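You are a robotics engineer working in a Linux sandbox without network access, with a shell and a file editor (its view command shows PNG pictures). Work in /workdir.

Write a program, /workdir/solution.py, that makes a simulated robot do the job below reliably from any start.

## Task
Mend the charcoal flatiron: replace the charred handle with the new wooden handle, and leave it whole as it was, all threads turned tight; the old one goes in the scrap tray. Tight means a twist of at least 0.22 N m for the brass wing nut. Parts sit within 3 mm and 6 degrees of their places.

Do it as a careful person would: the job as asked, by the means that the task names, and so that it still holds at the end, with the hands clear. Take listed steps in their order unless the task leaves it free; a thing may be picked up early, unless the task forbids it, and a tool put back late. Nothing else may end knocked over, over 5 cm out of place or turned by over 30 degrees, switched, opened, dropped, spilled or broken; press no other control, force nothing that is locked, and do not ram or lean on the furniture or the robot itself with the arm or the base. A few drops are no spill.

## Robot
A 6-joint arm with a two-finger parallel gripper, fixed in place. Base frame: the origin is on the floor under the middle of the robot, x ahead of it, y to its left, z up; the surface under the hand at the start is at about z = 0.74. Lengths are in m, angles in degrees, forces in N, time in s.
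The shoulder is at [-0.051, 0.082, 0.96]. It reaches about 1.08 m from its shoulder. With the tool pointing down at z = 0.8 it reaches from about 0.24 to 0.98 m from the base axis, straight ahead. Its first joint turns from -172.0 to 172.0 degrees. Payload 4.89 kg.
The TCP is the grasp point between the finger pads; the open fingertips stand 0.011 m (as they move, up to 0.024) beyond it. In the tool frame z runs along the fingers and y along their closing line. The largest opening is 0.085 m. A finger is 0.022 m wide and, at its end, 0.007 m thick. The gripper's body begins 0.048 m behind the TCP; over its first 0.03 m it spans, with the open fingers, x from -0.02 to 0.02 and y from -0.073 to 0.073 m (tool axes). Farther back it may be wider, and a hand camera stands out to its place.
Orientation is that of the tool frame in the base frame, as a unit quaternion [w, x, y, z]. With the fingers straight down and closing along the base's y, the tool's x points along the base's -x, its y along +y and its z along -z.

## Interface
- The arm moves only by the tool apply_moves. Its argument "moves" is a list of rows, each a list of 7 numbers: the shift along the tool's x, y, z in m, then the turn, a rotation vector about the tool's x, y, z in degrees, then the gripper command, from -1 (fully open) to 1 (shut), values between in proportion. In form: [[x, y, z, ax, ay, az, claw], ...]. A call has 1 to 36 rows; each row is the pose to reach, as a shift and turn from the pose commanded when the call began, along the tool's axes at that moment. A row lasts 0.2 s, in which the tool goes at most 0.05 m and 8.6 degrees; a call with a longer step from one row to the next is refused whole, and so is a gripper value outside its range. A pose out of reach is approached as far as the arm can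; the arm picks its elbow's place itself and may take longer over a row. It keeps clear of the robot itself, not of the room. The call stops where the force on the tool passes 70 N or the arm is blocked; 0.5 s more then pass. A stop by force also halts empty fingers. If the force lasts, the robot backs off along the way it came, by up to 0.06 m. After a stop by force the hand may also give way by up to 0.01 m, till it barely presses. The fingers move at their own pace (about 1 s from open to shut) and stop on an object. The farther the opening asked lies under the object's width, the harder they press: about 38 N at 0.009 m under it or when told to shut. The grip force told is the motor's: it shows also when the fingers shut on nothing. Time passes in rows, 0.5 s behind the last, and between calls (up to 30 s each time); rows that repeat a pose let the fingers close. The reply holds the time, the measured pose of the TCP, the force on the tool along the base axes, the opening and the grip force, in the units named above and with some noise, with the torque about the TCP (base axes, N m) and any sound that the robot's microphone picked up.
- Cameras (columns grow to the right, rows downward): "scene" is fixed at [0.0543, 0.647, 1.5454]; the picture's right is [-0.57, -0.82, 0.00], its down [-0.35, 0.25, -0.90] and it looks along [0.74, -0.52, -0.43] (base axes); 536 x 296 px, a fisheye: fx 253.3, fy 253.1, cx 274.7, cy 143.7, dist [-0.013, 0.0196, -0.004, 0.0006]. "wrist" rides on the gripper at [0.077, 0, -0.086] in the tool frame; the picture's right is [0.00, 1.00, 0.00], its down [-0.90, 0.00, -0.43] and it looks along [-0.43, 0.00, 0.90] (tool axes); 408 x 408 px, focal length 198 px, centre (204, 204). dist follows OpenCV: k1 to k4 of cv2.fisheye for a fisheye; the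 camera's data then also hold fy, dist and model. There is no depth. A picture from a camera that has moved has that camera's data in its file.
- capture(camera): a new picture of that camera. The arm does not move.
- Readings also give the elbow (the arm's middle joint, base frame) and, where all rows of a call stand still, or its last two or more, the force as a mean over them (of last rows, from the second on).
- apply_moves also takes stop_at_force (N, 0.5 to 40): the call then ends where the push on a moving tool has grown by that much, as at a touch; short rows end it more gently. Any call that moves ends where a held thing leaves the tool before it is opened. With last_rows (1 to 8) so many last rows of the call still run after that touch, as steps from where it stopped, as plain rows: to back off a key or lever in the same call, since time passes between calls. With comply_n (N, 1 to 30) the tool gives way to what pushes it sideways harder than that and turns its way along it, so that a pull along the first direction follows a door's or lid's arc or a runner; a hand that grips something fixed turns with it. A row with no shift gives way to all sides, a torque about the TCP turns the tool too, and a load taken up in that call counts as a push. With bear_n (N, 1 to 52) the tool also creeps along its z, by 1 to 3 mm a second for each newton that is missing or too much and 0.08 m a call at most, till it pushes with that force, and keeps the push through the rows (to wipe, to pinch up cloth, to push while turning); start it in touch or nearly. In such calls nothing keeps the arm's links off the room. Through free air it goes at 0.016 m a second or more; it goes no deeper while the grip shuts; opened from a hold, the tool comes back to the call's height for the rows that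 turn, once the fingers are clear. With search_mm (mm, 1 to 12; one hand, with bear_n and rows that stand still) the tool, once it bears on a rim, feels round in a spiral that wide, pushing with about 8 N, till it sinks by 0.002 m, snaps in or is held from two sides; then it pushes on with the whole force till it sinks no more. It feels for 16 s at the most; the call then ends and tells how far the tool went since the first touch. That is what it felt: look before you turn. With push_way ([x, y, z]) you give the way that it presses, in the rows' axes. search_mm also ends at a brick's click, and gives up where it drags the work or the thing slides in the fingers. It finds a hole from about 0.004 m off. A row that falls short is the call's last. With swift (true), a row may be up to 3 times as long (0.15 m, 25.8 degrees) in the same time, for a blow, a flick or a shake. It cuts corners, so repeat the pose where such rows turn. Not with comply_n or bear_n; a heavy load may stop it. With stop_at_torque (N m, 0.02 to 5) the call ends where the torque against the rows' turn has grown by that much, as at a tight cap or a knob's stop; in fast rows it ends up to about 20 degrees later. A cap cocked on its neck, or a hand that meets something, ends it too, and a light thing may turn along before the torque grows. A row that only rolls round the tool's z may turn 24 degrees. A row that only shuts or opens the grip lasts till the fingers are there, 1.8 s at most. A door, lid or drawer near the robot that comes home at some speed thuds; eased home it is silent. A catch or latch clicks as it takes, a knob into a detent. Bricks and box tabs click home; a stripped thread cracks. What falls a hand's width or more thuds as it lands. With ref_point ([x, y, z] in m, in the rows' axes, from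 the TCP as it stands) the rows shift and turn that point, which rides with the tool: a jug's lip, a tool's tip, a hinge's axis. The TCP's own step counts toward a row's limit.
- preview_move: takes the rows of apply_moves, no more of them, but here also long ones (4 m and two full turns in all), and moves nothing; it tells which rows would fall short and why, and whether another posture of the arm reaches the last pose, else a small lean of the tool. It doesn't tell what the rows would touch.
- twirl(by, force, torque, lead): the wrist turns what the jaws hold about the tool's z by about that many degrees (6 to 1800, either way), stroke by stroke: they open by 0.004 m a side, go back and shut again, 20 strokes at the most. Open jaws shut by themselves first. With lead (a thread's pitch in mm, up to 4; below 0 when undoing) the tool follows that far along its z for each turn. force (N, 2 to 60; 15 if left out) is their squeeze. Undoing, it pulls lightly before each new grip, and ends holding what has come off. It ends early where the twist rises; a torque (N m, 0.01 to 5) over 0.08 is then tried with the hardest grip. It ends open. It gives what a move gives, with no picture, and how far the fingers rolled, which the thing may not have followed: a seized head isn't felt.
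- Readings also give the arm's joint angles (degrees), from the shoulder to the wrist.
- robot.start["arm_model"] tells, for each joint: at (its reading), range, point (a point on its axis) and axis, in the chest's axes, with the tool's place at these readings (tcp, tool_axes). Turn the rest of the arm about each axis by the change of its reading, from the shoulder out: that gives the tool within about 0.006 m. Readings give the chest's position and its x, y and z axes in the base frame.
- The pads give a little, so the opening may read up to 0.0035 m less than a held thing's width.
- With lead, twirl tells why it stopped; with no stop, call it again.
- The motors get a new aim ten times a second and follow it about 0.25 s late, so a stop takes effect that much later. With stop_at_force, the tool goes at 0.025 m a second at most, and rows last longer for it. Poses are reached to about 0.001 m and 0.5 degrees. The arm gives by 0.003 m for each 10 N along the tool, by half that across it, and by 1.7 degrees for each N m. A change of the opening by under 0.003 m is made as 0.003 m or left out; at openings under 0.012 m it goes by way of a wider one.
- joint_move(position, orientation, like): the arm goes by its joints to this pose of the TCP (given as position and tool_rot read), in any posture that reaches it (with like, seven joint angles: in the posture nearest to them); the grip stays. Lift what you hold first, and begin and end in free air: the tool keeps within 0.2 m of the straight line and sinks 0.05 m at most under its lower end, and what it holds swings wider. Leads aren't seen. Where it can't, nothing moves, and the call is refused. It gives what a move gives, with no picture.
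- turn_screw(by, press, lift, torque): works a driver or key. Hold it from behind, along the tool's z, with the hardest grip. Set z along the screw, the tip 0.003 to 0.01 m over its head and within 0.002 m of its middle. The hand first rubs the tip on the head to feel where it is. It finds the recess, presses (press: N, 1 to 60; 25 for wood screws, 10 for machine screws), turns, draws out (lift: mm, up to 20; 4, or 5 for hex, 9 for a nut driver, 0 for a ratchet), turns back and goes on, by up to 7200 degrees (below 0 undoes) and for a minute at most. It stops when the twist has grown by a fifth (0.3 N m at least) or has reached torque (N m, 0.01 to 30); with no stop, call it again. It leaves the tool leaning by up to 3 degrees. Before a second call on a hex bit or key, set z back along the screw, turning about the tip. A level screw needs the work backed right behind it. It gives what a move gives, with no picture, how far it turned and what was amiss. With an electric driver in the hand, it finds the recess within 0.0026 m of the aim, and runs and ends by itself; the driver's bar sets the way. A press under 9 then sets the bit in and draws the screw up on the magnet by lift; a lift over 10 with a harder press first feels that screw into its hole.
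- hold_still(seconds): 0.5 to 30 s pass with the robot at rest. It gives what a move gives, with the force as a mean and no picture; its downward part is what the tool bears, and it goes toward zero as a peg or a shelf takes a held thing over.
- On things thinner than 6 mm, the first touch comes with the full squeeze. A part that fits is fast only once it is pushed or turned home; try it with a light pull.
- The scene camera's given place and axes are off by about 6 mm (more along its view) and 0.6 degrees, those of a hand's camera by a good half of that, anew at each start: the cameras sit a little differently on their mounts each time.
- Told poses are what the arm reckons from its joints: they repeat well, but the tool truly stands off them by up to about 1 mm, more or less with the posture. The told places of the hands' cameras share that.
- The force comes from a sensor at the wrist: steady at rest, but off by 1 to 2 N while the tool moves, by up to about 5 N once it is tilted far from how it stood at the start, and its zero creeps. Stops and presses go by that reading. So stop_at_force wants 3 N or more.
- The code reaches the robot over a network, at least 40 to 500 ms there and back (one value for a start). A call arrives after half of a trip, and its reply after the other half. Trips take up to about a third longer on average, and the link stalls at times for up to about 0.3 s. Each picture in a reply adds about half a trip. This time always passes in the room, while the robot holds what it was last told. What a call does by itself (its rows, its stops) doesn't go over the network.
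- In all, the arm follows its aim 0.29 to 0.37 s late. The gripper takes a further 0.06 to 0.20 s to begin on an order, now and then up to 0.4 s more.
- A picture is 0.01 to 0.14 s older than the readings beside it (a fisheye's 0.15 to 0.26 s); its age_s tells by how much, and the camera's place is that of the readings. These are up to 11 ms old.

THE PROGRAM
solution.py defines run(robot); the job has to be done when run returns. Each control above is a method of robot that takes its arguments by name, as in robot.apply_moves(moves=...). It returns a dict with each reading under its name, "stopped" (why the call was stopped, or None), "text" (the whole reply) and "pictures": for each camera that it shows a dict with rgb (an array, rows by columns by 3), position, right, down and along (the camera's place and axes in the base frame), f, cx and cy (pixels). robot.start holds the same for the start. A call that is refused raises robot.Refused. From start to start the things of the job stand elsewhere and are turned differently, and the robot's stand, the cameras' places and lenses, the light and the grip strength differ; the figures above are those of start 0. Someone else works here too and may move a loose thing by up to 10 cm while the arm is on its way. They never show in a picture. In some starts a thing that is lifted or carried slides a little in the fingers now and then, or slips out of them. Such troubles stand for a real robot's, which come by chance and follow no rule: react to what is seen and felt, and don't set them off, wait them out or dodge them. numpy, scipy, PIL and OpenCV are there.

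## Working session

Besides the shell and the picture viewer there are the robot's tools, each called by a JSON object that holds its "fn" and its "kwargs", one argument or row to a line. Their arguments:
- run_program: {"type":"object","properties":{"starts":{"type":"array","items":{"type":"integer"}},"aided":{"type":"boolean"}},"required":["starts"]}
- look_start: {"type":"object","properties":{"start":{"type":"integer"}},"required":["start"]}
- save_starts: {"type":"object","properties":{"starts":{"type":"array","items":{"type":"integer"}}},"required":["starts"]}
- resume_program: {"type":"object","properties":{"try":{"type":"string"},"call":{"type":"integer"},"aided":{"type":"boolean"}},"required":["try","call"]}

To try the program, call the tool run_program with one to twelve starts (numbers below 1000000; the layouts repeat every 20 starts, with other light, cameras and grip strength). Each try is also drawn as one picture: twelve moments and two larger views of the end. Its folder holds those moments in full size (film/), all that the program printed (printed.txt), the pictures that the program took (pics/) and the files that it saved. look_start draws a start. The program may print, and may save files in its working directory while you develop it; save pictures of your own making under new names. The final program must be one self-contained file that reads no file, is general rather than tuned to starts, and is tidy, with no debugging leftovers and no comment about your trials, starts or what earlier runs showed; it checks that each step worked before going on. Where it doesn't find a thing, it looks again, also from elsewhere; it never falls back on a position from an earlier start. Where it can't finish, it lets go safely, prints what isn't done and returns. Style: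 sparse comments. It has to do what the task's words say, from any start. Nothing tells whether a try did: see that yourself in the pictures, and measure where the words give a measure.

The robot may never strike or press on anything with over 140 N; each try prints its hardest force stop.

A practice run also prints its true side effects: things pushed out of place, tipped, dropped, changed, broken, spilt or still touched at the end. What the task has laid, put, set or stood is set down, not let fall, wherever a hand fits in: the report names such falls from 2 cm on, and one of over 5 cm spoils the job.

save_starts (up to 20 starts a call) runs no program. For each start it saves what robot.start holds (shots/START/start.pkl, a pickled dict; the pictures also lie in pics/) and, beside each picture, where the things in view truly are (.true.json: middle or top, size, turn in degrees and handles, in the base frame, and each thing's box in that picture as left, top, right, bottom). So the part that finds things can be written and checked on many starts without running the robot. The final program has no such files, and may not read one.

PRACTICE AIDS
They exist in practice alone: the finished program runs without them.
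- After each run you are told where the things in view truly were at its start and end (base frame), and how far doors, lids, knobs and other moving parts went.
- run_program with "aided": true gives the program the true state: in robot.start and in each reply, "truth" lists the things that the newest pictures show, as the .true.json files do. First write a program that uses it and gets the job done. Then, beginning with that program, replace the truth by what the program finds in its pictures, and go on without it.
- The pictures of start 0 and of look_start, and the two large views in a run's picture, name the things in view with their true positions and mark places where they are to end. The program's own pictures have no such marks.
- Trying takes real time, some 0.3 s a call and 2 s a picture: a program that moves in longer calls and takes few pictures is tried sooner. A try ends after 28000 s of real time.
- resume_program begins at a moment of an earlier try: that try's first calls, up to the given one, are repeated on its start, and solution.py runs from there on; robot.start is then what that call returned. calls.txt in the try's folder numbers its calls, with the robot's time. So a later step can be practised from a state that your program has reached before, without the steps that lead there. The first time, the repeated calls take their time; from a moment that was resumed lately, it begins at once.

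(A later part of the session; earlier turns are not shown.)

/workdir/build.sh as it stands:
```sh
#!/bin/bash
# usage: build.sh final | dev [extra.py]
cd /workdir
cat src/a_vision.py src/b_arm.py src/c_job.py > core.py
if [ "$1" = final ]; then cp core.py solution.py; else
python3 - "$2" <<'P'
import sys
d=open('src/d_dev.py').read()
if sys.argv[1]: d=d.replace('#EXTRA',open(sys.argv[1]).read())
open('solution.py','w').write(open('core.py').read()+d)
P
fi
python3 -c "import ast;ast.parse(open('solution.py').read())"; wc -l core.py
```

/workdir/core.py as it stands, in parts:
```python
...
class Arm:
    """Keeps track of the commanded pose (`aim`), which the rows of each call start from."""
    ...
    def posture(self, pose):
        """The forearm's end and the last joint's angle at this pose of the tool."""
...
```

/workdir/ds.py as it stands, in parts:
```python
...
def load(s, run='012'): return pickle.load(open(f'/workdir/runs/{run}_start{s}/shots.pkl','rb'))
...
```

```bash
cd /workdir && head -c 29000 src/c_job.py
```

```text
# ---------------------------------------------------------------- the job

NUT_GRIP = 0.0285  # of the TCP above a nut's foot
WING_LAG = 24  # degrees that the wings trail a grip on the hub
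START_ANGLE = 28  # a nut started with its wings at this angle ends tight with them along the handle
TIGHT = 0.36
LYING = (4, 4, 1, 0, 0, 8)
LOOSE = (8, 8, 8, 8, 8, 8)


def handle_grip(lean, yaw=0):
    """The tool in the frame of a lying handle, with the fingertips just clear of what it lies on."""
    R = tool_down(yaw, lean=lean).R
    dip = FINGERTIP * np.cos(np.radians(lean)) + 0.011 * abs(np.sin(np.radians(lean)))
    return Pose(R, at_height(-0.015 * R[:, 2], dip + 0.002))


def as_it_lies(handle):
    """A frame along the handle, under its middle, with z as near to up as can be."""
    pitch = -np.degrees(np.arcsin(handle.R[2, 0]))
    R = rotation(0, 0, handle.yaw) @ rotation(0, pitch if abs(pitch) > 2.5 else 0, 0)
    half_height = max(HANDLE_CORE[2] * abs(handle.R[2, 2]), 0.0143 * abs(handle.R[2, 1]))
    return Pose(R, handle.world(HANDLE_CORE) - half_height * R[:, 2])


def straightened(tool, point):
    """Takes a slight lean out of a tool pose, about a point in the tool frame."""
    if tool.tilt < 177:
        return tool
    upright = tool_down(tool.yaw + 180)
    return Pose(upright.R, tool.world(point) - upright.world(point))


class Job:
    def __init__(self, robot):
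        self.arm = Arm(robot)
        self.iron = self.board = self.tray = None
        self.lying = []
        self.held = None  # a body in the tool frame

    def run(self):
        steps = [('finding the flatiron', self.find_iron), ('measuring it', self.calibrate)]
        steps += [('taking a wing nut off', lambda x=x: self.remove_nut(x)) for x in STUDS]
        steps += [('putting the charred handle in the tray', self.scrap_old_handle),
                  ('fitting the new handle', self.fit_new_handle)]
        steps += [('screwing a wing nut on tight', lambda x=x: self.fit_nut(x)) for x in STUDS]
        for k, (name, step) in enumerate(steps):
            if not self.attempt(name, step):
                print('Not done:', '; '.join(name for name, _ in steps[k:]))
                return
        print('The flatiron is mended.')

    def attempt(self, name, step):
        """Repeats a step, each time from an empty hand, till it reports its end."""
        for _ in range(7):
            try:
                if step():
                    return True
            except (Mishap, self.arm.robot.Refused) as mishap:
                print(f'While {name}: {mishap}')
                self.withdraw()
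        return False

    def withdraw(self):
        arm = self.arm
        for _ in range(3):
            try:
                if self.held and arm.gripping:
                    arm.rise(arm.cruise)
                    self.put_aside()
                break
            except (Mishap, arm.robot.Refused) as mishap:
                print(f'While putting a thing down: {mishap}')
        try:
            if self.held and arm.gripping:
                arm.touch(arm.aim.p[2] - self.board.p[2], step=0.004)
            self.held = None
            arm.jaws(max(WIDE, arm.reading['opening']))
            arm.rise(arm.cruise)
        except (Mishap, arm.robot.Refused) as mishap:
            print(f'While withdrawing: {mishap}')

    # ------------------------------------------------------------ finding things

    def stud(self, x, height=HANDLE_END):
        return self.iron.world([x, 0, height])

    def fittings(self, iron):
        return [Body(NUT, iron @ Pose(p=[x, 0, HANDLE_END])) for x in STUDS] + [Body(OLD, iron)]

    def outward(self):
        across = self.iron.R[:, 1]
        return across * np.sign(across @ (self.iron.p - self.arm.shoulder))

    def spot_iron(self, view, near, span, height_slack):
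        for iron in view.spots(IRON, near, span, 0.35):
            fit([view], self.fittings(iron) + [iron], {iron: (10, 10, height_slack, 0, 0, 8)}, (10, 6, 4))
            fit([view], self.fittings(iron) + [iron], {iron: (3, 3, height_slack, 0, 0, 2)}, (4, 2))
            if iron.support > 0.7:
                return iron

    def find_iron(self):
        arm, board_height = self.arm, TABLE_GUESS + BOARD_THICKNESS
        self.iron, sweep = None, bearing(arm.aim.p - arm.shoulder)
        view = arm.look()
        for k in range(12):
            rows, columns = np.nonzero(view.likeness(teal) > 0.8)
            if len(rows) > 200 and k % 4 < 3:
                place = np.median(view.cast(np.column_stack([columns, rows]), board_height), 0)
            else:
                sweep += 45 if sweep < 90 else -200
                place = level(sweep, arm.shoulder).world([0.6, 0, 0])
            self.swing_to(bearing(place - arm.shoulder))
            view = arm.look_from(bearing(place - arm.shoulder), at_height(place, TABLE_GUESS + 0.3))
            self.iron = self.spot_iron(view, at_height(view.tool.p, board_height + POST_HEIGHT), 0.3, 20)
            if self.iron:
                arm.cruise = self.iron.p[2] + 0.08
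                return True
        raise Mishap('no flatiron is in sight')

    def swing_to(self, direction):
        """Goes round the shoulder, not across it."""
        arm = self.arm
        while abs(left := direction - bearing(arm.aim.p - arm.shoulder)) > 60:
            turn = level(50 * np.sign(left), arm.shoulder)
            arm.travel(turn @ Pose(arm.aim.R, arm.aim.p - arm.shoulder))

    def overview(self, along=0.0, across=0.0):
        outward = self.outward()
        return self.arm.look_from(bearing(outward), self.iron.world([along, 0, 0.168]) + (across - 0.03) * outward)

    def survey(self, height_slack=0):
        """Looks over the board and notes where the iron, the board and the things on it are."""
        view = self.overview()
        iron = self.spot_iron(view, self.iron.p, 0.2, height_slack)
        if not iron:
            height = self.iron.p[2]
            self.find_iron()
            self.iron.p[2] = height
            raise Mishap('the flatiron was not in its place')
        self.iron, floor = iron, iron.p - POST_HEIGHT * UP
        bulk = [Body(IRON_BULK, iron)]
        board = best_fit([view], BOARD, view.spots(BOARD, floor, 0.2, 0.2), (20, 20, 0, 0, 0, 8), bulk, (14, 8, 4, 2))
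        self.board = board if board.support > 0.6 else self.board
        if not self.board:
            raise Mishap('the work board was not made out')
        self.tray = next(view.spots(TRAY, floor, 0.4, 0.45, bulk), self.tray)
        self.lying = [body for shape in (NEW, NUT) for body in self.detect(view, shape)]
        return view

    def overviews(self):
        yield self.survey()
        for along, across in ((0.2, 0), (0.15, 0.14), (-0.15, 0.14), (-0.2, 0), (-0.1, -0.14), (0.15, -0.14)):
            yield self.overview(along, across)

    def floor_at(self, p):
        on_board = self.board.distance(at_height(p, self.board.p[2])) < MM
        return at_height(p, self.board.p[2] - (0 if on_board else BOARD_THICKNESS))

    def detect(self, view, shape):
        """The things of this shape that lie on the board or near it."""
        bulk, found = [Body(IRON_BULK, self.iron)], []
        for rough in view.spots(shape, at_height(view.tool.p, self.board.p[2]), 0.42, 0.25, bulk):
            body = best_fit([view], shape, [rough], LOOSE, bulk)
            if body.support > 0.5 and self.board.distance(body.p) < 0.15:
                found.append(body)
        return sorted(found, key=lambda body: -body.support)

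    def track_iron(self, view, in_front=()):
        iron = Body(IRON, self.iron)
        fit([view], [*in_front, *self.fittings(iron), iron], {iron: (2, 2, 0, 0, 0, 1)})
        if iron.support < 0.6:
            raise Mishap('the flatiron has moved')
        self.iron = iron

    def calibrate(self):
        """Finds the camera's true pose on the hand from four views, and the iron's height by touch."""
        arm = self.arm
        views = [self.survey(height_slack=20)]
        iron, board = self.iron, self.board
        for wrist, x in ((-135, -0.06), (-45, 0.06), (45, 0.06), (135, -0.06)):
            place = self.stud(x, 0.085)
            views.append(arm.look_from(arm.posture(tool_down(0, place))[1] - wrist, place))
        bodies = self.fittings(iron) + [iron, board]
        fit(views, bodies, {iron: (8, 8, 8, 0, 0, 3), board: (8, 8, 8, 0, 0, 3), arm.eye: (5, 5, 2, 1, 1, 1)})
        arm.move(Pose(arm.aim.R, self.stud(0, 0.085)), SHUT)
        arm.move(Pose(arm.aim.R, self.stud(0, HANDLE_TOP + FINGERTIP + 0.018)), settle=3)
        arm.tare()
        touched = arm.touch(0.036)
        iron.p[2] = arm.tool.p[2] - HANDLE_TOP - FINGERTIP - 0.0004
        board.p[2] = iron.p[2] - POST_HEIGHT
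        arm.rise(arm.cruise)
        if touched:
            fit(views, bodies, {iron: (8, 8, 0, 0, 0, 3), board: (8, 8, 0, 0, 0, 3), arm.eye: (5, 5, 9, 1, 1, 1)})
        if not touched or iron.support < 0.8:
            raise Mishap('the views and the touch do not agree')
        arm.cruise = iron.p[2] + 0.08
        return True

    def find_handle(self, shape):
        """Finds a handle, then tells from two sides which way up it lies."""
        for view in self.overviews():
            found = self.detect(view, shape)
            for drop in (0, LID_DROP):
                guesses = view.spots(shape, self.iron.p - drop * UP, 0.07, 0.3)
                found.append(best_fit([view], shape, guesses, LOOSE))
            rough = max(found, key=lambda body: body.support)
            if rough.support < 0.5:
                continue
            lying = as_it_lies(rough)
            across = lying.R[:, 1] * np.sign(lying.R[:, 1] @ (rough.p - self.arm.shoulder))
            place = at_height(rough.p, max(self.arm.cruise, rough.p[2] + 0.09))
            height = place[2] + 0.086 - rough.p[2]
            views = [self.arm.look_from(bearing(across), place + (0.077 - slope * height) * across)
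                     for slope in (0.7, -0.2)]
            core = Pose(lying.R, rough.world(HANDLE_CORE))
            guesses = [core @ Pose(rotation(roll, 0, 0)) @ Pose(p=-HANDLE_CORE) for roll in (0, 90, 180, 270)]
            on_iron = Body(IRON_BULK, self.iron).distance(rough.p) < 0.01
            handle = best_fit(views, shape, guesses, LOOSE, [] if on_iron else [Body(IRON_BULK, self.iron)])
            if handle.support < 0.6:
                raise Mishap(f'the {shape.name} was not made out from close by')
            self.lying = [body for body in self.lying if body.shape is not shape]
            return handle
        raise Mishap(f'the {shape.name} is not in sight')

    def seated(self, handle):
        ends = self.iron.local(handle.world([[x, 0, 0] for x in STUDS]))
        return handle.support > 0.6 and handle.tilt < 8 and np.all(abs(abs(ends) - [STUDS[1], 0, 0]) < 3 * MM)

    def nut_on(self, x, view):
        guesses = [level(self.iron.yaw + yaw, self.stud(x, HANDLE_END + lift))
                   for yaw in range(0, 180, 20) for lift in (0, 0.004)]
        nut = best_fit([view], NUT, guesses, (0.4, 0.4, 2, 0, 0, 12), reaches=(5, 3, 2))
        return nut if nut.support > 0.5 else None

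    def look_at_stud(self, x):
        view = self.arm.look_from(bearing(self.outward()), self.stud(x, 0.07), WIDE)
        self.arm.tare()
        self.track_iron(view)
        return self.nut_on(x, view)

    # ------------------------------------------------------------ picking and placing

    def room(self, tool, load):
        """The least gap between the hand, with its load, and the things around."""
        side = np.array([(0, 27, 18, 8), (0, 27, 0, 8), (0, 40, -25, 18), (0, 52, -65, 22)])
        middle = [(0, 0, -70, 30), (77, 0, -90, 28), (0, 0, -130, 45), (0, 0, -190, 45), (0, 0, -242, 60)]
        balls = np.vstack([side, side * [1, -1, 1, 1], middle]) * MM
        points, radii = tool.world(balls[:, :3]), balls[:, 3]
        if load:
            corners = Body(load.shape, tool @ load).corners()
            points, radii = np.vstack([points, corners]), np.r_[radii, np.full(len(corners), 0.02)]
        things = [Body(IRON_BULK, self.iron), self.tray, *self.lying]
        return min(np.min(thing.distance(points) - radii) for thing in things if thing)

    def choose(self, options, load=None):
        """Of (cost, tool poses, ...), the cheapest that the arm reaches with room to spare."""
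        best, least = None, np.inf
        for option in sorted(options, key=lambda option: option[0]):
            cost, tools = option[:2]
            if cost >= least:
                break
            cruising = [Pose(tool.R, at_height(tool.p, self.arm.cruise)) for tool in tools]
            if all(self.arm.reaches(tool) for tool in tools + cruising):
                cost += 100 * max(0, 0.015 - min(self.room(tool, load) for tool in tools))
                if cost < least:
                    best, least = option, cost
        if not best:
            raise Mishap('there is no way to reach it')
        return best[1:]

    def take(self, body, tool, slack, shut):
        """Grips the body with the tool at this pose, after a last look from just above it."""
        arm = self.arm
        arm.travel(tool.backed(0.05), WIDE)
        bulk = Body(IRON_BULK, self.iron)
        seen = best_fit([arm.look()], body.shape, [body], slack, [bulk] if bulk.distance(body.p) > 0.01 else [])
        if seen.support < 0.55 or apart(seen.p, body.p) > 0.008:
            raise Mishap(f'the {body.shape.name} has moved')
        tool = level(wrap(seen.yaw - body.yaw), seen.p) @ Pose(tool.R, tool.p - body.p)
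        arm.move(tool.backed(0.035))
        arm.move(tool, step=0.004, stop_at_force=6)
        if np.linalg.norm(arm.aim.p - tool.p) > 0.012:
            arm.move(tool.backed(0.05))
            raise Mishap(f'the fingers met something beside the {body.shape.name}')
        arm.jaws(shut)
        if not arm.gripping:
            raise Mishap(f'the fingers missed the {body.shape.name}')
        self.held = Body(body.shape, arm.tool.inverse() @ seen)

    def look_at_held(self):
        """Measures how the held thing sits in the fingers now."""
        arm, held = self.arm, self.held
        view = arm.look()
        if not arm.gripping:
            raise Mishap(f'the {held.shape.name} slipped out')
        arm.tare()
        axes = abs(held.R.T)
        slack = np.r_[axes @ [4, 1, 3], axes @ [2, 6, 1.5]]
        pads, slide = Pose(p=[0, 0, 0.015]), 0.003 if held.shape is NUT else 0.006
        seen = Body(held.shape, Pose())
        for shifts, leans in (([0], [0]), (range(-3, 4), [0, -10, 10, -22, 22])):
            guesses = [view.tool @ pads @ Pose(rotation(0, lean, 0), [slide * shift, 0, 0]) @ pads.inverse() @ held
                       for shift in shifts for lean in leans]
            other = best_fit([view], held.shape, guesses, slack)
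            seen = other if other.support > seen.support + 0.04 else seen
            if seen.support > 0.85:
                break
        if seen.support < 0.55:
            raise Mishap(f'the {held.shape.name} was not made out in the fingers')
        self.held = Body(held.shape, view.tool.inverse() @ seen)
        return view, seen

    def set_down(self, tool, height=0):
        """Lowers the held thing onto what lies under it at this pose of the tool, and lets go."""
        arm = self.arm
        arm.travel(tool.raised(0.04), height=height)
        arm.move(tool.raised(0.012), settle=3)
        arm.tare()
        if not arm.touch(0.035):
            raise Mishap('nothing was felt under the held thing')
        placed = Body(self.held.shape, arm.tool @ self.held)
        arm.move(arm.aim.raised(0.7 * MM))
        self.held = None
        arm.jaws(WIDE)
        arm.move(arm.aim.backed(0.07), step=0.015)
        return placed

    def places(self, margin):
        """Places on the board, at least `margin` inside its edges."""
        half = BOARD.parts[0].max(0) - margin
        return [self.board.world([x, y, 0]) for x in np.linspace(-half[0], half[0], 25)
                for y in np.linspace(-half[1], half[1], 7)]

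    def put_aside(self):
        """Lays the held thing on a free part of the board: a nut on its foot, a handle flat."""
        arm, held, options = self.arm, self.held, []
        now = Body(held.shape, arm.aim @ held)
        lying = (now if held.shape is NUT else as_it_lies(now)).inverse() @ arm.aim
        for place, yaw in itertools.product(self.places(0.028), range(0, 360, 90)):
            tool = level(self.board.yaw + yaw, place) @ lying
            corners = Body(held.shape, tool @ held).corners()
            if self.board.distance(np.column_stack([corners[:, :2], np.full(len(corners), place[2])])).max() < MM:
                options.append((apart(place, self.iron.p) + apart(place, arm.shoulder), [tool]))
        (tool,), = self.choose(options, held)
        self.lying.append(self.set_down(tool))

    # ------------------------------------------------------------ the wing nuts

    def stroke(self, nut, sense, most, by_hub=False, pull=0.0):
        """Grips the nut anew and turns it; sense 1 tightens. Returns the nut's new pose and the angle."""
        arm = self.arm
        back = arm.aim.yaw - nut.yaw - (0 if by_hub else 90)
        start = wrap(sense * (arm.wrist + back) + ROLL_LIMIT - 90, 180) - ROLL_LIMIT + 90
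        back, angle = sense * start - arm.wrist, min(most, ROLL_LIMIT - start)
        end, shut = back + sense * angle, SHUT if by_hub else PINCH
        x, y, z = arm.aim.local(nut.p + NUT_GRIP * UP)
        rows = [[0, 0, 0, 0, 0, 0, WIDE], [x, y, z, 0, 0, 0, WIDE]]
        rows += [[x, y, z, 0, 0, a, WIDE] for a in [*roll_steps(0, back), back]]
        rows += [[x, y, z, 0, 0, back, shut], [x, y, z - pull, 0, 0, back, shut]]
        rows += [[x, y, z - pull, 0, 0, a, shut] for a in [*roll_steps(back, end), end, end, end]]
        arm.run(rows)
        recentred = nut.p + at_height(np.clip(arm.force, -6, 6) * 0.08 * MM, -sense * angle / 360 * PITCH)
        return level(nut.yaw - sense * angle, recentred), angle

    def wings_held(self):
        return self.arm.gripping and self.arm.reading['opening'] > 0.0335

    def let_go_and_look(self, x):
        self.arm.jaws(WIDE)
        self.arm.move(Pose(self.arm.aim.R, self.stud(x, 0.06)))
        view = self.arm.look()
        self.arm.tare()
        self.track_iron(view)
        nut = self.nut_on(x, view)
        if not nut:
            raise Mishap('the wing nut was not made out on its stud')
        return nut

    def remove_nut(self, x):
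        arm = self.arm
        self.survey()
        nut = self.look_at_stud(x)
        if not nut:
            return not self.nut_on(x, arm.look_from(self.iron.yaw, self.stud(x, 0.07), WIDE))
        self.stroke(nut, -1, WING_LAG + 40, by_hub=True)
        nut = self.let_go_and_look(x)
        for _ in range(2 * THREAD_TURNS + 6):
            nut, _ = self.stroke(nut, -1, 180, pull=2 * MM)
            if not self.wings_held():
                raise Mishap('the fingers slid off the wings')
            if not arm.bear(-2, 4.5 * MM):
                break
            arm.move(Pose(arm.aim.R, nut.p + NUT_GRIP * UP))
        else:
            raise Mishap('the wing nut does not come off')
        self.held = Body(NUT, tool_down(90, NUT_GRIP * UP).inverse())
        if arm.move(arm.aim.raised(0.01), step=2 * MM, stop_at_force=8) and arm.force[2] < -4:
            self.held = None
            raise Mishap('the wing nut is still on its thread')
        arm.rise(arm.cruise)
        self.look_at_held()
        self.put_aside()
        return True

    def take_nut(self, near):
        for view in self.overviews():
            nuts = self.detect(view, NUT)
            if nuts:
                break
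        else:
            raise Mishap('no loose wing nut is in sight')
        rough = min(nuts, key=lambda nut: apart(nut.p, near))
        self.lying = [body for body in self.lying if apart(body.p, rough.p) > 0.015]
        place = view.cast(view.project(rough.p[None]), self.floor_at(rough.p)[2])[0]
        nut = Body(NUT, level(rough.yaw, place))
        (tool,), = self.choose([(0, [nut @ tool_down(yaw, NUT_GRIP * UP)]) for yaw in (90, -90)])
        self.take(nut, tool, (4, 4, 0, 0, 0, 10), PINCH)

    def start_nut(self, x):
        """Sets the held nut on the stud and turns it till the thread holds. Returns its pose and the angle."""
        arm = self.arm
        for _ in range(3):
            tool = level(self.iron.yaw + START_ANGLE, self.stud(x, STUD_HEIGHT)) @ self.held.inverse()
            wings = START_ANGLE + (0 if -ROLL_LIMIT < arm.posture(tool)[1] < 180 - ROLL_LIMIT else 180)

            def on_stud():
                nut = level(self.iron.yaw + wings, self.stud(x, STUD_HEIGHT))
                return straightened(nut @ self.held.inverse(), self.held.p)

            arm.travel(on_stud().raised(0.012), height=arm.cruise)
            view, seen = self.look_at_held()
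            self.track_iron(view, [seen])
            if seen.tilt > 12 or abs(self.held.p[0]) > 0.006 or not self.wings_held():
                raise Mishap('the wing nut sits askew in the fingers')
            arm.move(on_stud().raised(0.005))
            if not arm.touch(0.012, force=3, step=MM):
                raise Mishap('the stud was not felt under the wing nut')
            angle, axis, start = min(150, ROLL_LIMIT - arm.wrist), self.stud(x), arm.aim
            arc = [start.inverse() @ level(-a, axis) @ Pose(start.R, start.p - axis)
                   for a in [*np.linspace(0, angle, 20)[1:], angle, angle]]
            arm.run([[*step.p, *rotation_vector(step.R), PINCH] for step in arc])
            pressed = arm.aim
            if arm.bear(-2.5, 7.5 * MM):
                arm.move(pressed.raised(MM))
                self.held = None
                return level(self.iron.yaw + wings - angle, self.stud(x, STUD_HEIGHT - 1.4 * MM)), angle
        raise Mishap('the thread does not catch')

    def tighten(self, x):
        """Turns the nut by its hub till it is tight, and on to where the wings lie along the handle if that is near."""
        arm = self.arm
        for _ in range(2 * THREAD_TURNS + 4):
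            nut = self.let_go_and_look(x)
            self.stroke(nut, 1, 10, by_hub=True)
            while arm.gripping and arm.wrist < ROLL_LIMIT - 3:
                twist = arm.reading['moment'][2]
                to_line = (arm.aim.yaw + WING_LAG - self.iron.yaw) % 180
                if twist > TIGHT and (twist > 0.75 or not 2 < to_line < 25):
                    return
                step = 20 if twist < 0.12 else np.clip(to_line, 2, 7)
                arm.roll(min(step, ROLL_LIMIT - arm.wrist), settle=2)
        raise Mishap('the wing nut does not get tight')

    def fit_nut(self, x):
        arm = self.arm
        self.survey()
        if not self.look_at_stud(x):
            self.take_nut(self.stud(x))
            nut, turned = self.start_nut(x)
            while (left := 360 * THREAD_TURNS - 40 - turned) > 30:
                nut, angle = self.stroke(nut, 1, min(180, left))
                turned += angle
                if not self.wings_held() or arm.reading['moment'][2] > 0.15:
                    break
        self.tighten(x)
        nut = self.let_go_and_look(x)
        arm.rise(arm.cruise + 0.03)
        if abs(nut.p[2] - self.stud(x)[2]) > 2.5 * MM:
            raise Mishap('the wing nut is not down on the handle')
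        return True

    # ------------------------------------------------------------ the handles

    def take_handle(self, handle, targets):
        """Takes the handle with a grip that also reaches one of the targets; returns that target."""
        lying, options = as_it_lies(handle), []
        for lean, yaw, target in itertools.product((0, -15, 15, -25, 30), (0, 180), targets):
            grip = handle_grip(lean, yaw)
            options.append((abs(lean) / 50, [lying @ grip, target @ grip], target))
        (tool, _), target = self.choose(options)
        self.take(handle, tool, (3, 3, 1, 0, 0, 3), SHUT)
        self.arm.move(self.arm.aim.raised(0.03), step=0.005)
        return target

    def in_tray(self, handle):
        corners = self.tray.local(handle.corners())
        return handle.support > 0.6 and np.all(corners < [0.06, 0.11, 0.04]) and np.all(corners[:, :2] > [-0.06, -0.11])

    def scrap_old_handle(self):
        arm = self.arm
        handle = self.find_handle(OLD)
        if not self.tray:
            views = self.overviews()
            self.tray = next((tray for view in views for tray in view.spots(TRAY, self.board.p, 0.6, 0.45)), None)
            raise Mishap('the tray was not in sight')
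        if self.in_tray(handle):
            return True
        if self.seated(handle):
            handle = Body(OLD, self.iron)
        targets = [self.tray @ level(yaw, TRAY_FLOOR * UP) for yaw in (90, -90)]
        target = self.take_handle(handle, targets)
        lying = (arm.aim.inverse() @ as_it_lies(arm.aim @ self.held))
        arm.travel(Pose((target @ lying.inverse()).R, at_height((target @ lying.inverse()).p, arm.cruise)))
        before = self.held
        view, seen = self.look_at_held()
        self.tray = next(view.spots(TRAY, self.tray.p, 0.15, 0.3, [seen]), None)
        if not self.tray:
            raise Mishap('the tray has moved')
        yaw = target.yaw + wrap(self.tray.yaw + 90 - target.yaw, 180)
        target = level(yaw, self.tray.p + TRAY_FLOOR * UP)
        placed = self.set_down(target @ (self.held @ before.inverse() @ lying).inverse())
        return self.in_tray(best_fit([arm.look()], OLD, [placed], LOOSE))

    def turn_over(self, handle):
        """Stands a handle that lies wrong on its end, grips it again from its top side and lays it down."""
        arm, lying = self.arm, as_it_lies(handle)
        leaning = [lying @ handle_grip(45, yaw) for yaw in (0, 180)]
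        (tool,), = self.choose([(0, [tool]) for tool in leaning])
        self.take(handle, tool, (3, 3, 1, 0, 0, 3), SHUT)
        arm.move(arm.aim.raised(0.03), step=0.005)
        self.look_at_held()
        ahead = np.sign(self.held.R[2, 0])
        on_end = Pose(rotation(0, 90 * ahead, 0), HANDLE_HALF_LENGTH * UP) @ Pose(p=-HANDLE_CORE)
        regrip, options = handle_grip(45, 180 if ahead > 0 else 0), []
        for place, yaw in itertools.product(self.places(0.04)[::3], range(0, 360, 30)):
            standing = level(yaw, place) @ on_end
            tools = [standing @ self.held.inverse(), standing @ regrip]
            cost = apart(place, handle.p) + 10 * max(0, 0.2 - apart(place, self.iron.p))
            options.append((cost, tools, standing))
        (first, second), standing = self.choose(options)
        high = arm.cruise + 0.06
        self.set_down(first, high)
        arm.travel(second.backed(0.08), height=high)
        self.take(Body(NEW, standing), second, (3, 3, 3, 0, 0, 0), SHUT)
        arm.rise(high)
        arm.move(Pose((level(second.yaw) @ handle_grip(45, 180)).R, arm.aim.p))
        self.look_at_held()
        self.put_aside()

    def fit_new_handle(self):
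        arm = self.arm
        handle = self.find_handle(NEW)
        if self.seated(handle):
            return True
        if abs((as_it_lies(handle).inverse() @ handle).tilt) > 45:
            self.turn_over(handle)
            return False
        target = self.take_handle(handle, [self.iron @ level(yaw) for yaw in (0, 180)])
        flip = level(wrap(target.yaw - self.iron.yaw))

        def on_posts():
            return straightened(self.iron @ flip @ self.held.inverse(), self.held.p)

        for search in (False, True):
            arm.travel(on_posts().raised(STUD_HEIGHT + 0.012))
            view, seen = self.look_at_held()
            self.track_iron(view, [seen])
            tool = on_posts()
            arm.move(tool.raised(STUD_HEIGHT + 0.005))
            arm.touch(STUD_HEIGHT + 0.01, force=5, step=2 * MM)
            if search and arm.tool.p[2] > tool.p[2] + 0.012:
                arm.run([[0, 0, 0, 0, 0, 0, SHUT]] * 4, bear_n=8, search_mm=3, push_way=list(-UP @ arm.aim.R))
                arm.aim = arm.tool
            elif arm.tool.p[2] < tool.p[2] + 0.015 and arm.tool.p[2] > tool.p[2] + 0.003:
                arm.bear(10, 0.015)
            if arm.tool.p[2] < tool.p[2] + 0.005:
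                break
            arm.move(arm.aim.raised(0.025), step=0.005)
        else:
            raise Mishap('the new handle does not go over the studs')
        arm.move(Pose(arm.aim.R, at_height(arm.aim.p, arm.tool.p[2])))
        self.held = None
        arm.jaws(WIDE)
        views = [arm.look_from(bearing(self.outward()), self.stud(0, 0.09) + side * self.outward())
                 for side in (-0.04, 0.07)]
        self.track_iron(views[1])
        return self.seated(best_fit(views, NEW, [self.iron], (2, 2, 3, 3, 3, 2)))


def run(robot):
    Job(robot).run()
```

```bash
cd /workdir && ./build.sh dev && cat > t_post.py <<'E'
import pickle, numpy as np, core
from core import *
st=pickle.load(open('shots/0/start.pkl','rb'))
print(st.keys()); print(st['arm_model'])
class R: start=st
arm=Arm(R)
print(arm.shoulder, arm.eye.p, arm.eye.R)
for s in (1,7,18,5):
    sh=pickle.load(open(f'runs/012_start{s}/shots.pkl','rb'))
    for i,x in enumerate(sh):
        if 'joint angles' not in x: print(x.keys()); break
        arm.reading=x
        e,a=arm.posture(arm.tool)
        if i%3==0: print(s,i,x.get('tag'),round(a,1),x['joint angles'][-1], round(np.linalg.norm(e-arm.shoulder),3), x['joint angles'])
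E
python3 t_post.py; ls runs/012_start1; tail -5 runs/012_start1/log.txt
```

```text
1083 core.py
dict_keys(['stopped', 'text', 't', 'position', 'tool_rot', 'contact_force', 'moment', 'opening', 'grip_force', 'joint angles', 'elbow', 'chest position', 'chest axes', 'pictures', 'arm_model'])
{'at': [53.4, 3.49, 0.0, 86.0, 89.43, 90.04, 53.48], 'range': [[-170.0, 170.0], [-95.0, 112.0], [0.0, 0.0], [2.0, 164.0], [-66.0, 273.0], [-170.0, 170.0], [-175.0, 175.0]], 'point': [[0.06, 0.0, 0.0], [-0.0508, 0.0823, 0.0], [-0.0508, 0.0823, 0.0], [0.0698, 0.025, 0.4242], [0.3035, 0.3397, 0.4277], [0.2015, 0.4154, 0.4277], [0.2611, 0.4955, 0.3276]], 'axis': [[0.0, 0.0, 1.0], [-0.8029, 0.5962, 0.0], [0.0, 0.0, 0.0], [-0.8029, 0.5962, 0.0], [0.8029, -0.5962, 0.0], [-0.5962, -0.8029, 0.001], [0.0, -0.0012, -1.0]], 'slides': [False, False, False, False, False, False, False], 'tcp': [0.2611, 0.4954, 0.1856], 'tool_axes': [[-1.0, 0.0013, 0.0], [0.0013, 1.0, -0.0012], [0.0, -0.0012, -1.0]]}
[ 6.0e-02 -2.0e-04  9.6e-01] [ 0.07749967 -0.0003262  -0.08559967] [[ 1.01759222e-03 -9.02187201e-01 -4.31343504e-01]
 [ 9.99999073e-01  5.27807260e-04  1.25517207e-03]
 [-9.04733949e-04 -4.31344381e-01  9.02186902e-01]]
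1 0 over 16.0 16.0 0.663 [-74.0, 26.8, 0.0, 71.6, 98.2, 90.1, 16.0]
1 3 cal 44.9 44.8 0.653 [-74.6, 32.9, 0.0, 74.0, 106.9, 90.3, 44.8]
1 6  9.9 9.8 0.611 [-80.2, 31.4, 0.0, 83.4, 114.9, 89.9, 9.8]
1 9 nut_low 13.3 13.2 0.497 [-76.8, 32.1, 0.0, 105.2, 137.3, 90.0, 13.2]
1 12  20.6 20.5 0.669 [-69.5, 39.2, 0.0, 70.0, 109.2, 90.0, 20.5]
1 15 nut_low 22.0 21.9 0.548 [-67.9, 37.0, 0.0, 96.0, 133.1, 90.2, 21.9]
1 18 old_down 30.8 30.7 0.755 [-59.1, 56.0, 0.0, 45.2, 101.3, 89.9, 30.7]
1 21 new_high -49.3 -49.2 0.674 [-94.1, 36.1, 0.0, 68.9, 104.7, 89.8, -49.2]
1 24 new_over -74.2 -74.2 0.64 [-74.6, 34.4, 0.0, 77.0, 111.6, 90.1, -74.2]
1 27 nut_high 13.6 13.4 0.547 [-76.7, 18.4, 0.0, 96.0, 114.6, 90.0, 13.4]
1 30 nut_seat 126.3 126.2 0.61 [-80.1, 31.5, 0.0, 83.4, 114.9, 90.1, 126.2]
1 33 nut_high 22.0 22.1 0.594 [-67.8, 24.7, 0.0, 86.8, 111.7, 90.1, 22.1]
1 36 nut_seat 136.8 136.7 0.669 [-69.6, 39.4, 0.0, 70.1, 109.3, 89.9, 136.7]
1 39 tighten 147.5 147.4 0.669 [-69.5, 39.4, 0.0, 70.3, 109.6, 90.0, 147.4]
1 42 tighten 174.6 174.5 0.668 [-69.9, 39.3, 0.0, 70.4, 109.7, 89.1, 174.5]
7 0 over -41.3 -41.3 0.755 [48.5, 43.1, 0.0, 45.2, 88.1, 89.8, -41.3]
7 3 cal 44.9 44.8 0.749 [50.1, 48.4, 0.0, 47.4, 95.7, 90.2, 44.8]
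7 6  143.9 143.8 0.704 [54.0, 44.3, 0.0, 61.2, 105.4, 90.1, 143.8]
7 9 nut_low -41.9 -41.9 0.599 [48.0, 42.3, 0.0, 85.8, 128.2, 90.1, -41.9]
7 12  136.4 136.3 0.771 [46.5, 56.4, 0.0, 38.8, 95.2, 89.9, 136.3]
7 15 nut_low -47.7 -47.8 0.657 [42.3, 48.9, 0.0, 73.1, 121.8, 90.1, -47.8]
7 18 old_down -53.3 -53.4 0.777 [33.8, 64.0, 0.0, 36.6, 115.3, 69.4, -53.4]
7 21 new_high -19.4 -19.4 0.591 [56.9, 24.2, 0.0, 87.6, 112.0, 90.0, -19.4]
7 24 new_over 50.0 50.0 0.739 [50.0, 49.3, 0.0, 50.9, 99.9, 89.9, 50.0]
7 27 nut_high -41.7 -41.8 0.641 [47.9, 31.3, 0.0, 76.8, 108.2, 90.1, -41.8]
7 30 nut_seat 80.0 79.9 0.703 [53.9, 44.4, 0.0, 61.4, 105.8, 90.1, 79.9]
7 33 nut_high -47.9 -48.1 0.696 [42.2, 39.4, 0.0, 63.2, 102.6, 89.7, -48.1]
7 36 nut_seat 72.5 72.5 0.77 [46.6, 56.5, 0.0, 38.9, 95.5, 90.2, 72.5]
7 39 tighten 83.9 83.8 0.772 [46.5, 56.7, 0.0, 38.4, 95.0, 90.1, 83.8]
7 42 tighten 131.0 130.9 0.772 [46.5, 56.7, 0.0, 38.4, 94.9, 90.1, 130.9]
18 0 over -41.4 -41.5 0.755 [48.7, 43.1, 0.0, 45.3, 88.2, 90.1, -41.5]
18 3 cal 44.9 44.9 0.748 [50.0, 48.4, 0.0, 47.4, 95.8, 89.9, 44.9]
18 6  143.9 143.7 0.705 [54.0, 44.5, 0.0, 60.9, 105.3, 90.1, 143.7]
18 9 nut_low -41.6 -41.7 0.599 [48.0, 42.3, 0.0, 86.0, 128.4, 90.1, -41.7]
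18 12  136.4 136.3 0.772 [46.5, 56.5, 0.0, 38.5, 95.0, 89.8, 136.3]
18 15 nut_low -47.4 -47.6 0.656 [42.3, 48.8, 0.0, 73.4, 122.2, 90.2, -47.6]
18 18 old_down -53.3 -53.4 0.777 [33.8, 64.1, 0.0, 36.5, 115.2, 69.8, -53.4]
18 21 new_high -57.6 -57.7 0.634 [66.3, 30.1, 0.0, 78.4, 108.4, 90.0, -57.7]
18 24  -60.8 -60.8 0.648 [66.3, 38.9, 0.0, 75.1, 114.1, 89.9, -60.8]
18 27 new_high -59.8 -59.8 0.681 [67.2, 37.1, 0.0, 67.2, 104.5, 90.0, -59.8]
18 30 new_over 50.0 49.9 0.738 [50.0, 49.2, 0.0, 50.9, 100.1, 89.8, 49.9]
18 33 nut_high -42.0 -42.1 0.642 [47.9, 31.4, 0.0, 76.6, 108.0, 89.9, -42.1]
18 36 nut_seat 79.8 79.8 0.704 [54.0, 44.4, 0.0, 61.2, 105.6, 90.1, 79.8]
18 39 tighten 91.7 91.6 0.704 [54.0, 44.4, 0.0, 61.1, 105.5, 90.1, 91.6]
18 42 nut_pre -47.9 -48.0 0.66 [42.3, 46.6, 0.0, 72.4, 119.0, 90.1, -48.0]
18 45 tighten 52.6 52.4 0.77 [46.5, 56.4, 0.0, 39.2, 95.7, 90.0, 52.4]
18 48 tighten 99.3 99.2 0.771 [46.5, 56.4, 0.0, 39.2, 95.7, 90.0, 99.2]
18 51 tighten 146.0 145.9 0.769 [46.6, 56.2, 0.0, 39.6, 96.1, 90.1, 145.9]
5 0 over -29.9 -30.0 0.736 [59.9, 39.4, 0.0, 51.6, 90.8, 90.1, -30.0]
5 3 cal 44.9 44.9 0.731 [61.0, 45.2, 0.0, 53.3, 98.5, 89.9, 44.9]
5 6  155.2 155.2 0.698 [65.5, 43.4, 0.0, 62.7, 106.2, 90.2, 155.2]
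5 9 nut_low -29.6 -29.7 0.581 [60.5, 40.4, 0.0, 89.5, 130.0, 90.0, -29.7]
5 12  146.7 146.7 0.743 [56.8, 50.7, 0.0, 49.5, 100.2, 89.9, 146.7]
5 15 nut_low -36.3 -36.3 0.619 [53.7, 44.5, 0.0, 81.5, 126.0, 90.1, -36.3]
5 18 old_down -41.7 -41.9 0.805 [48.0, 68.9, 0.0, 19.9, 88.9, 90.0, -41.9]
5 21 new_high 34.0 33.9 0.671 [78.8, 35.6, 0.0, 69.7, 105.6, 89.9, 33.9]
5 24 new_over 60.8 60.8 0.722 [60.9, 46.3, 0.0, 56.2, 102.5, 89.7, 60.8]
5 27 nut_high -29.4 -29.5 0.625 [60.5, 29.0, 0.0, 80.4, 109.6, 89.9, -29.5]
5 30 nut_seat 91.4 91.3 0.698 [65.5, 43.6, 0.0, 62.8, 106.3, 90.1, 91.3]
5 33 nut_high -36.4 -36.4 0.662 [53.7, 34.2, 0.0, 71.9, 105.9, 90.2, -36.4]
5 36 nut_seat 82.9 82.8 0.743 [56.8, 50.8, 0.0, 49.6, 100.3, 90.0, 82.8]
5 39 tighten 94.2 94.2 0.743 [56.8, 50.9, 0.0, 49.5, 100.3, 90.3, 94.2]
5 42 tighten 140.8 140.8 0.743 [56.9, 51.0, 0.0, 49.2, 100.0, 90.4, 140.8]
calls.txt
film
film.png
log.txt
pics
printed.txt
shots.pkl
solution.py
bit   t564 p[ 440.8 -645.9  914.4] e[-2.7 -0.8 -0.3] y115.2 F[14.9  3.9  0.3] Mz0.56 o20.4 g17 out of reach, approached as far as the arm can: row 1 (row 1: joint 6 at its end (1 is at the shoulder); short by 0.001 m and 4.0 degrees)
bit   t566 p[ 438.6 -645.7  914.1] e[-4.9 -0.6 -0.6] y114.3 F[12.1  5.8  0.2] Mz0.31 o19.2 g17 out of reach, approached as far as the arm can: row 1 (row 1: joint 6 at its end (1 is at the shoulder); short by 0.001 m and 4.0 degrees)
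jaws  t568 p[ 439.  -646.   914.8] e[-4.5 -0.9  0.1] y114.2 F[2.2 0.  1.2] Mz-0.01 o30.4 g0
go    t569 p[ 432.7 -649.1  959.9] e[-10.8  -4.   -0.1] y113.7 F[-0.2  0.6 -0.2] Mz-0.02 o30.4 g0
      wing nut [0.307, -0.645, 0.897] y10.0 t0 [0.888, 0.907] |  wing nut [0.443, -0.648, 0.897] y-28.0 t0 [0.888, 0.907] |  flatiron [0.362, -0.646, 0.823] y-1.0 t0 [0.752, 0.895]
```

{"fn": "run_program", "kwargs": {
  "starts": [0,1,7,14],
  "aided": true
}}

```text
start 0: the program ran to its end; ended at 596 s after 327 calls; force stops 0; side effects: none; picture: runs/013_start0/film.png
truly, at the start (base frame, m): new wooden handle middle [0.13, 0.685, 0.762], turned 159.0 degrees; brass wing nut middle [0.358, 0.655, 0.897], turned 0.0 degrees; brass wing nut middle [0.494, 0.655, 0.897], turned 0.0 degrees; charred handle middle [0.426, 0.655, 0.882], turned 0.0 degrees; scrap top [0.655, 0.65, 0.756], turned 0.0 degrees; charcoal flatiron middle [0.413, 0.655, 0.823], turned 0.0 degrees
truly, at the end (base frame, m): new wooden handle middle [0.427, 0.655, 0.882], turned 180.0 degrees; brass wing nut middle [0.372, 0.546, 0.775], turned -1.0 degrees; brass wing nut middle [0.372, 0.545, 0.761], turned -1.0 degrees; charred handle middle [0.653, 0.651, 0.766], turned -90.0 degrees; scrap top [0.655, 0.65, 0.756], turned 0.0 degrees; charcoal flatiron middle [0.413, 0.655, 0.823], turned 0.0 degrees; teal work board middle [0.42, 0.645, 0.746], turned 0.0 degrees; scrap tray middle [0.655, 0.65, 0.764], turned 0.0 degrees
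While screwing a wing nut on tight: the wing nut has moved
While screwing a wing nut on tight: the wing nut has moved
While screwing a wing nut on tight: the wing nut has moved
While screwing a wing nut on tight: the wing nut has moved
While screwing a wing nut on tight: the wing nut has moved
While screwing a wing nut on tight: the wing nut has moved
While screwing a wing nut on tight: the wing nut has moved
Not done: screwing a wing nut on tight; screwing a wing nut on tight
t 596.2

start 1: the program ran to its end; ended at 610 s after 368 calls; force stops 0; side effects: none; picture: runs/013_start1/film.png
truly, at the start (base frame, m): new wooden handle middle [0.143, -0.736, 0.762], turned -45.0 degrees; charred handle middle [0.376, -0.645, 0.882], turned 0.0 degrees; scrap top [0.605, -0.65, 0.756], turned 0.0 degrees
truly, at the end (base frame, m): new wooden handle middle [0.376, -0.646, 0.882], turned 0.0 degrees; brass wing nut middle [0.274, -0.555, 0.775], turned -1.0 degrees; brass wing nut middle [0.274, -0.555, 0.761], turned 0.0 degrees; charred handle middle [0.605, -0.671, 0.766], turned -90.0 degrees; scrap top [0.605, -0.65, 0.756], turned 0.0 degrees; charcoal flatiron middle [0.363, -0.645, 0.823], turned 0.0 degrees; teal work board middle [0.37, -0.655, 0.746], turned 0.0 degrees; scrap tray middle [0.605, -0.65, 0.764], turned 0.0 degrees; winder bed middle [0.22, -0.445, 0.59], turned 0.0 degrees; beige work board middle [0.22, -0.44, 0.557], turned 0.0 degrees; large gear middle [0.435, -0.44, 0.584], turned 0.0 degrees
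While screwing a wing nut on tight: the wing nut has moved
While screwing a wing nut on tight: the wing nut has moved
While screwing a wing nut on tight: the wing nut has moved
While screwing a wing nut on tight: the wing nut has moved
While screwing a wing nut on tight: the wing nut was not made out in the fingers
While screwing a wing nut on tight: the wing nut has moved
While screwing a wing nut on tight: the wing nut has moved
Not done: screwing a wing nut on tight; screwing a wing nut on tight
t 609.9

start 7: the program ran to its end; ended at 623 s after 355 calls; force stops 0; side effects: none; picture: runs/013_start7/film.png
truly, at the start (base frame, m): new wooden handle middle [0.297, 0.609, 0.762], turned 76.0 degrees; brass wing nut middle [0.408, 0.705, 0.897], turned 0.0 degrees; brass wing nut middle [0.544, 0.705, 0.897], turned 0.0 degrees; charred handle middle [0.476, 0.705, 0.882], turned 0.0 degrees; scrap top [0.705, 0.7, 0.756], turned 0.0 degrees
truly, at the end (base frame, m): new wooden handle middle [0.477, 0.705, 0.882], turned -180.0 degrees; brass wing nut middle [0.423, 0.596, 0.775], turned -2.0 degrees; brass wing nut middle [0.423, 0.597, 0.761], turned -1.0 degrees; charred handle middle [0.705, 0.704, 0.766], turned 90.0 degrees; scrap top [0.705, 0.7, 0.756], turned 0.0 degrees; charcoal flatiron middle [0.463, 0.705, 0.823], turned 0.0 degrees; teal work board middle [0.47, 0.695, 0.746], turned 0.0 degrees; scrap tray middle [0.705, 0.7, 0.764], turned 0.0 degrees
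While screwing a wing nut on tight: the wing nut has moved
While screwing a wing nut on tight: the wing nut has moved
While screwing a wing nut on tight: the wing nut has moved
While screwing a wing nut on tight: the wing nut has moved
While screwing a wing nut on tight: the wing nut has moved
While screwing a wing nut on tight: the wing nut has moved
While screwing a wing nut on tight: the wing nut has moved
Not done: screwing a wing nut on tight; screwing a wing nut on tight
t 622.9

start 14: the program ran to its end; ended at 753 s after 409 calls; force stops 0; side effects: none; picture: runs/013_start14/film.png
truly, at the start (base frame, m): new wooden handle middle [0.103, 0.769, 0.762], turned 12.0 degrees; brass wing nut middle [0.308, 0.705, 0.897], turned 0.0 degrees; brass wing nut middle [0.444, 0.705, 0.897], turned 0.0 degrees; charred handle middle [0.376, 0.705, 0.882], turned 0.0 degrees; scrap top [0.605, 0.7, 0.756], turned 0.0 degrees
truly, at the end (base frame, m): new wooden handle middle [0.377, 0.705, 0.882], turned -180.0 degrees; brass wing nut middle [0.323, 0.597, 0.775], turned -1.0 degrees; brass wing nut middle [0.322, 0.595, 0.761], turned -2.0 degrees; charred handle middle [0.605, 0.702, 0.766], turned -90.0 degrees; scrap top [0.605, 0.7, 0.756], turned 0.0 degrees; charcoal flatiron middle [0.363, 0.705, 0.823], turned 0.0 degrees; teal work board middle [0.37, 0.695, 0.746], turned 0.0 degrees; scrap tray middle [0.605, 0.7, 0.764], turned 0.0 degrees
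While screwing a wing nut on tight: the wing nut has moved
While screwing a wing nut on tight: the wing nut has moved
While screwing a wing nut on tight: the wing nut has moved
While screwing a wing nut on tight: no loose wing nut is in sight
While screwing a wing nut on tight: the wing nut has moved
While screwing a wing nut on tight: no loose wing nut is in sight
While screwing a wing nut on tight: the wing nut has moved
Not done: screwing a wing nut on tight; screwing a wing nut on tight
t 752.6
```

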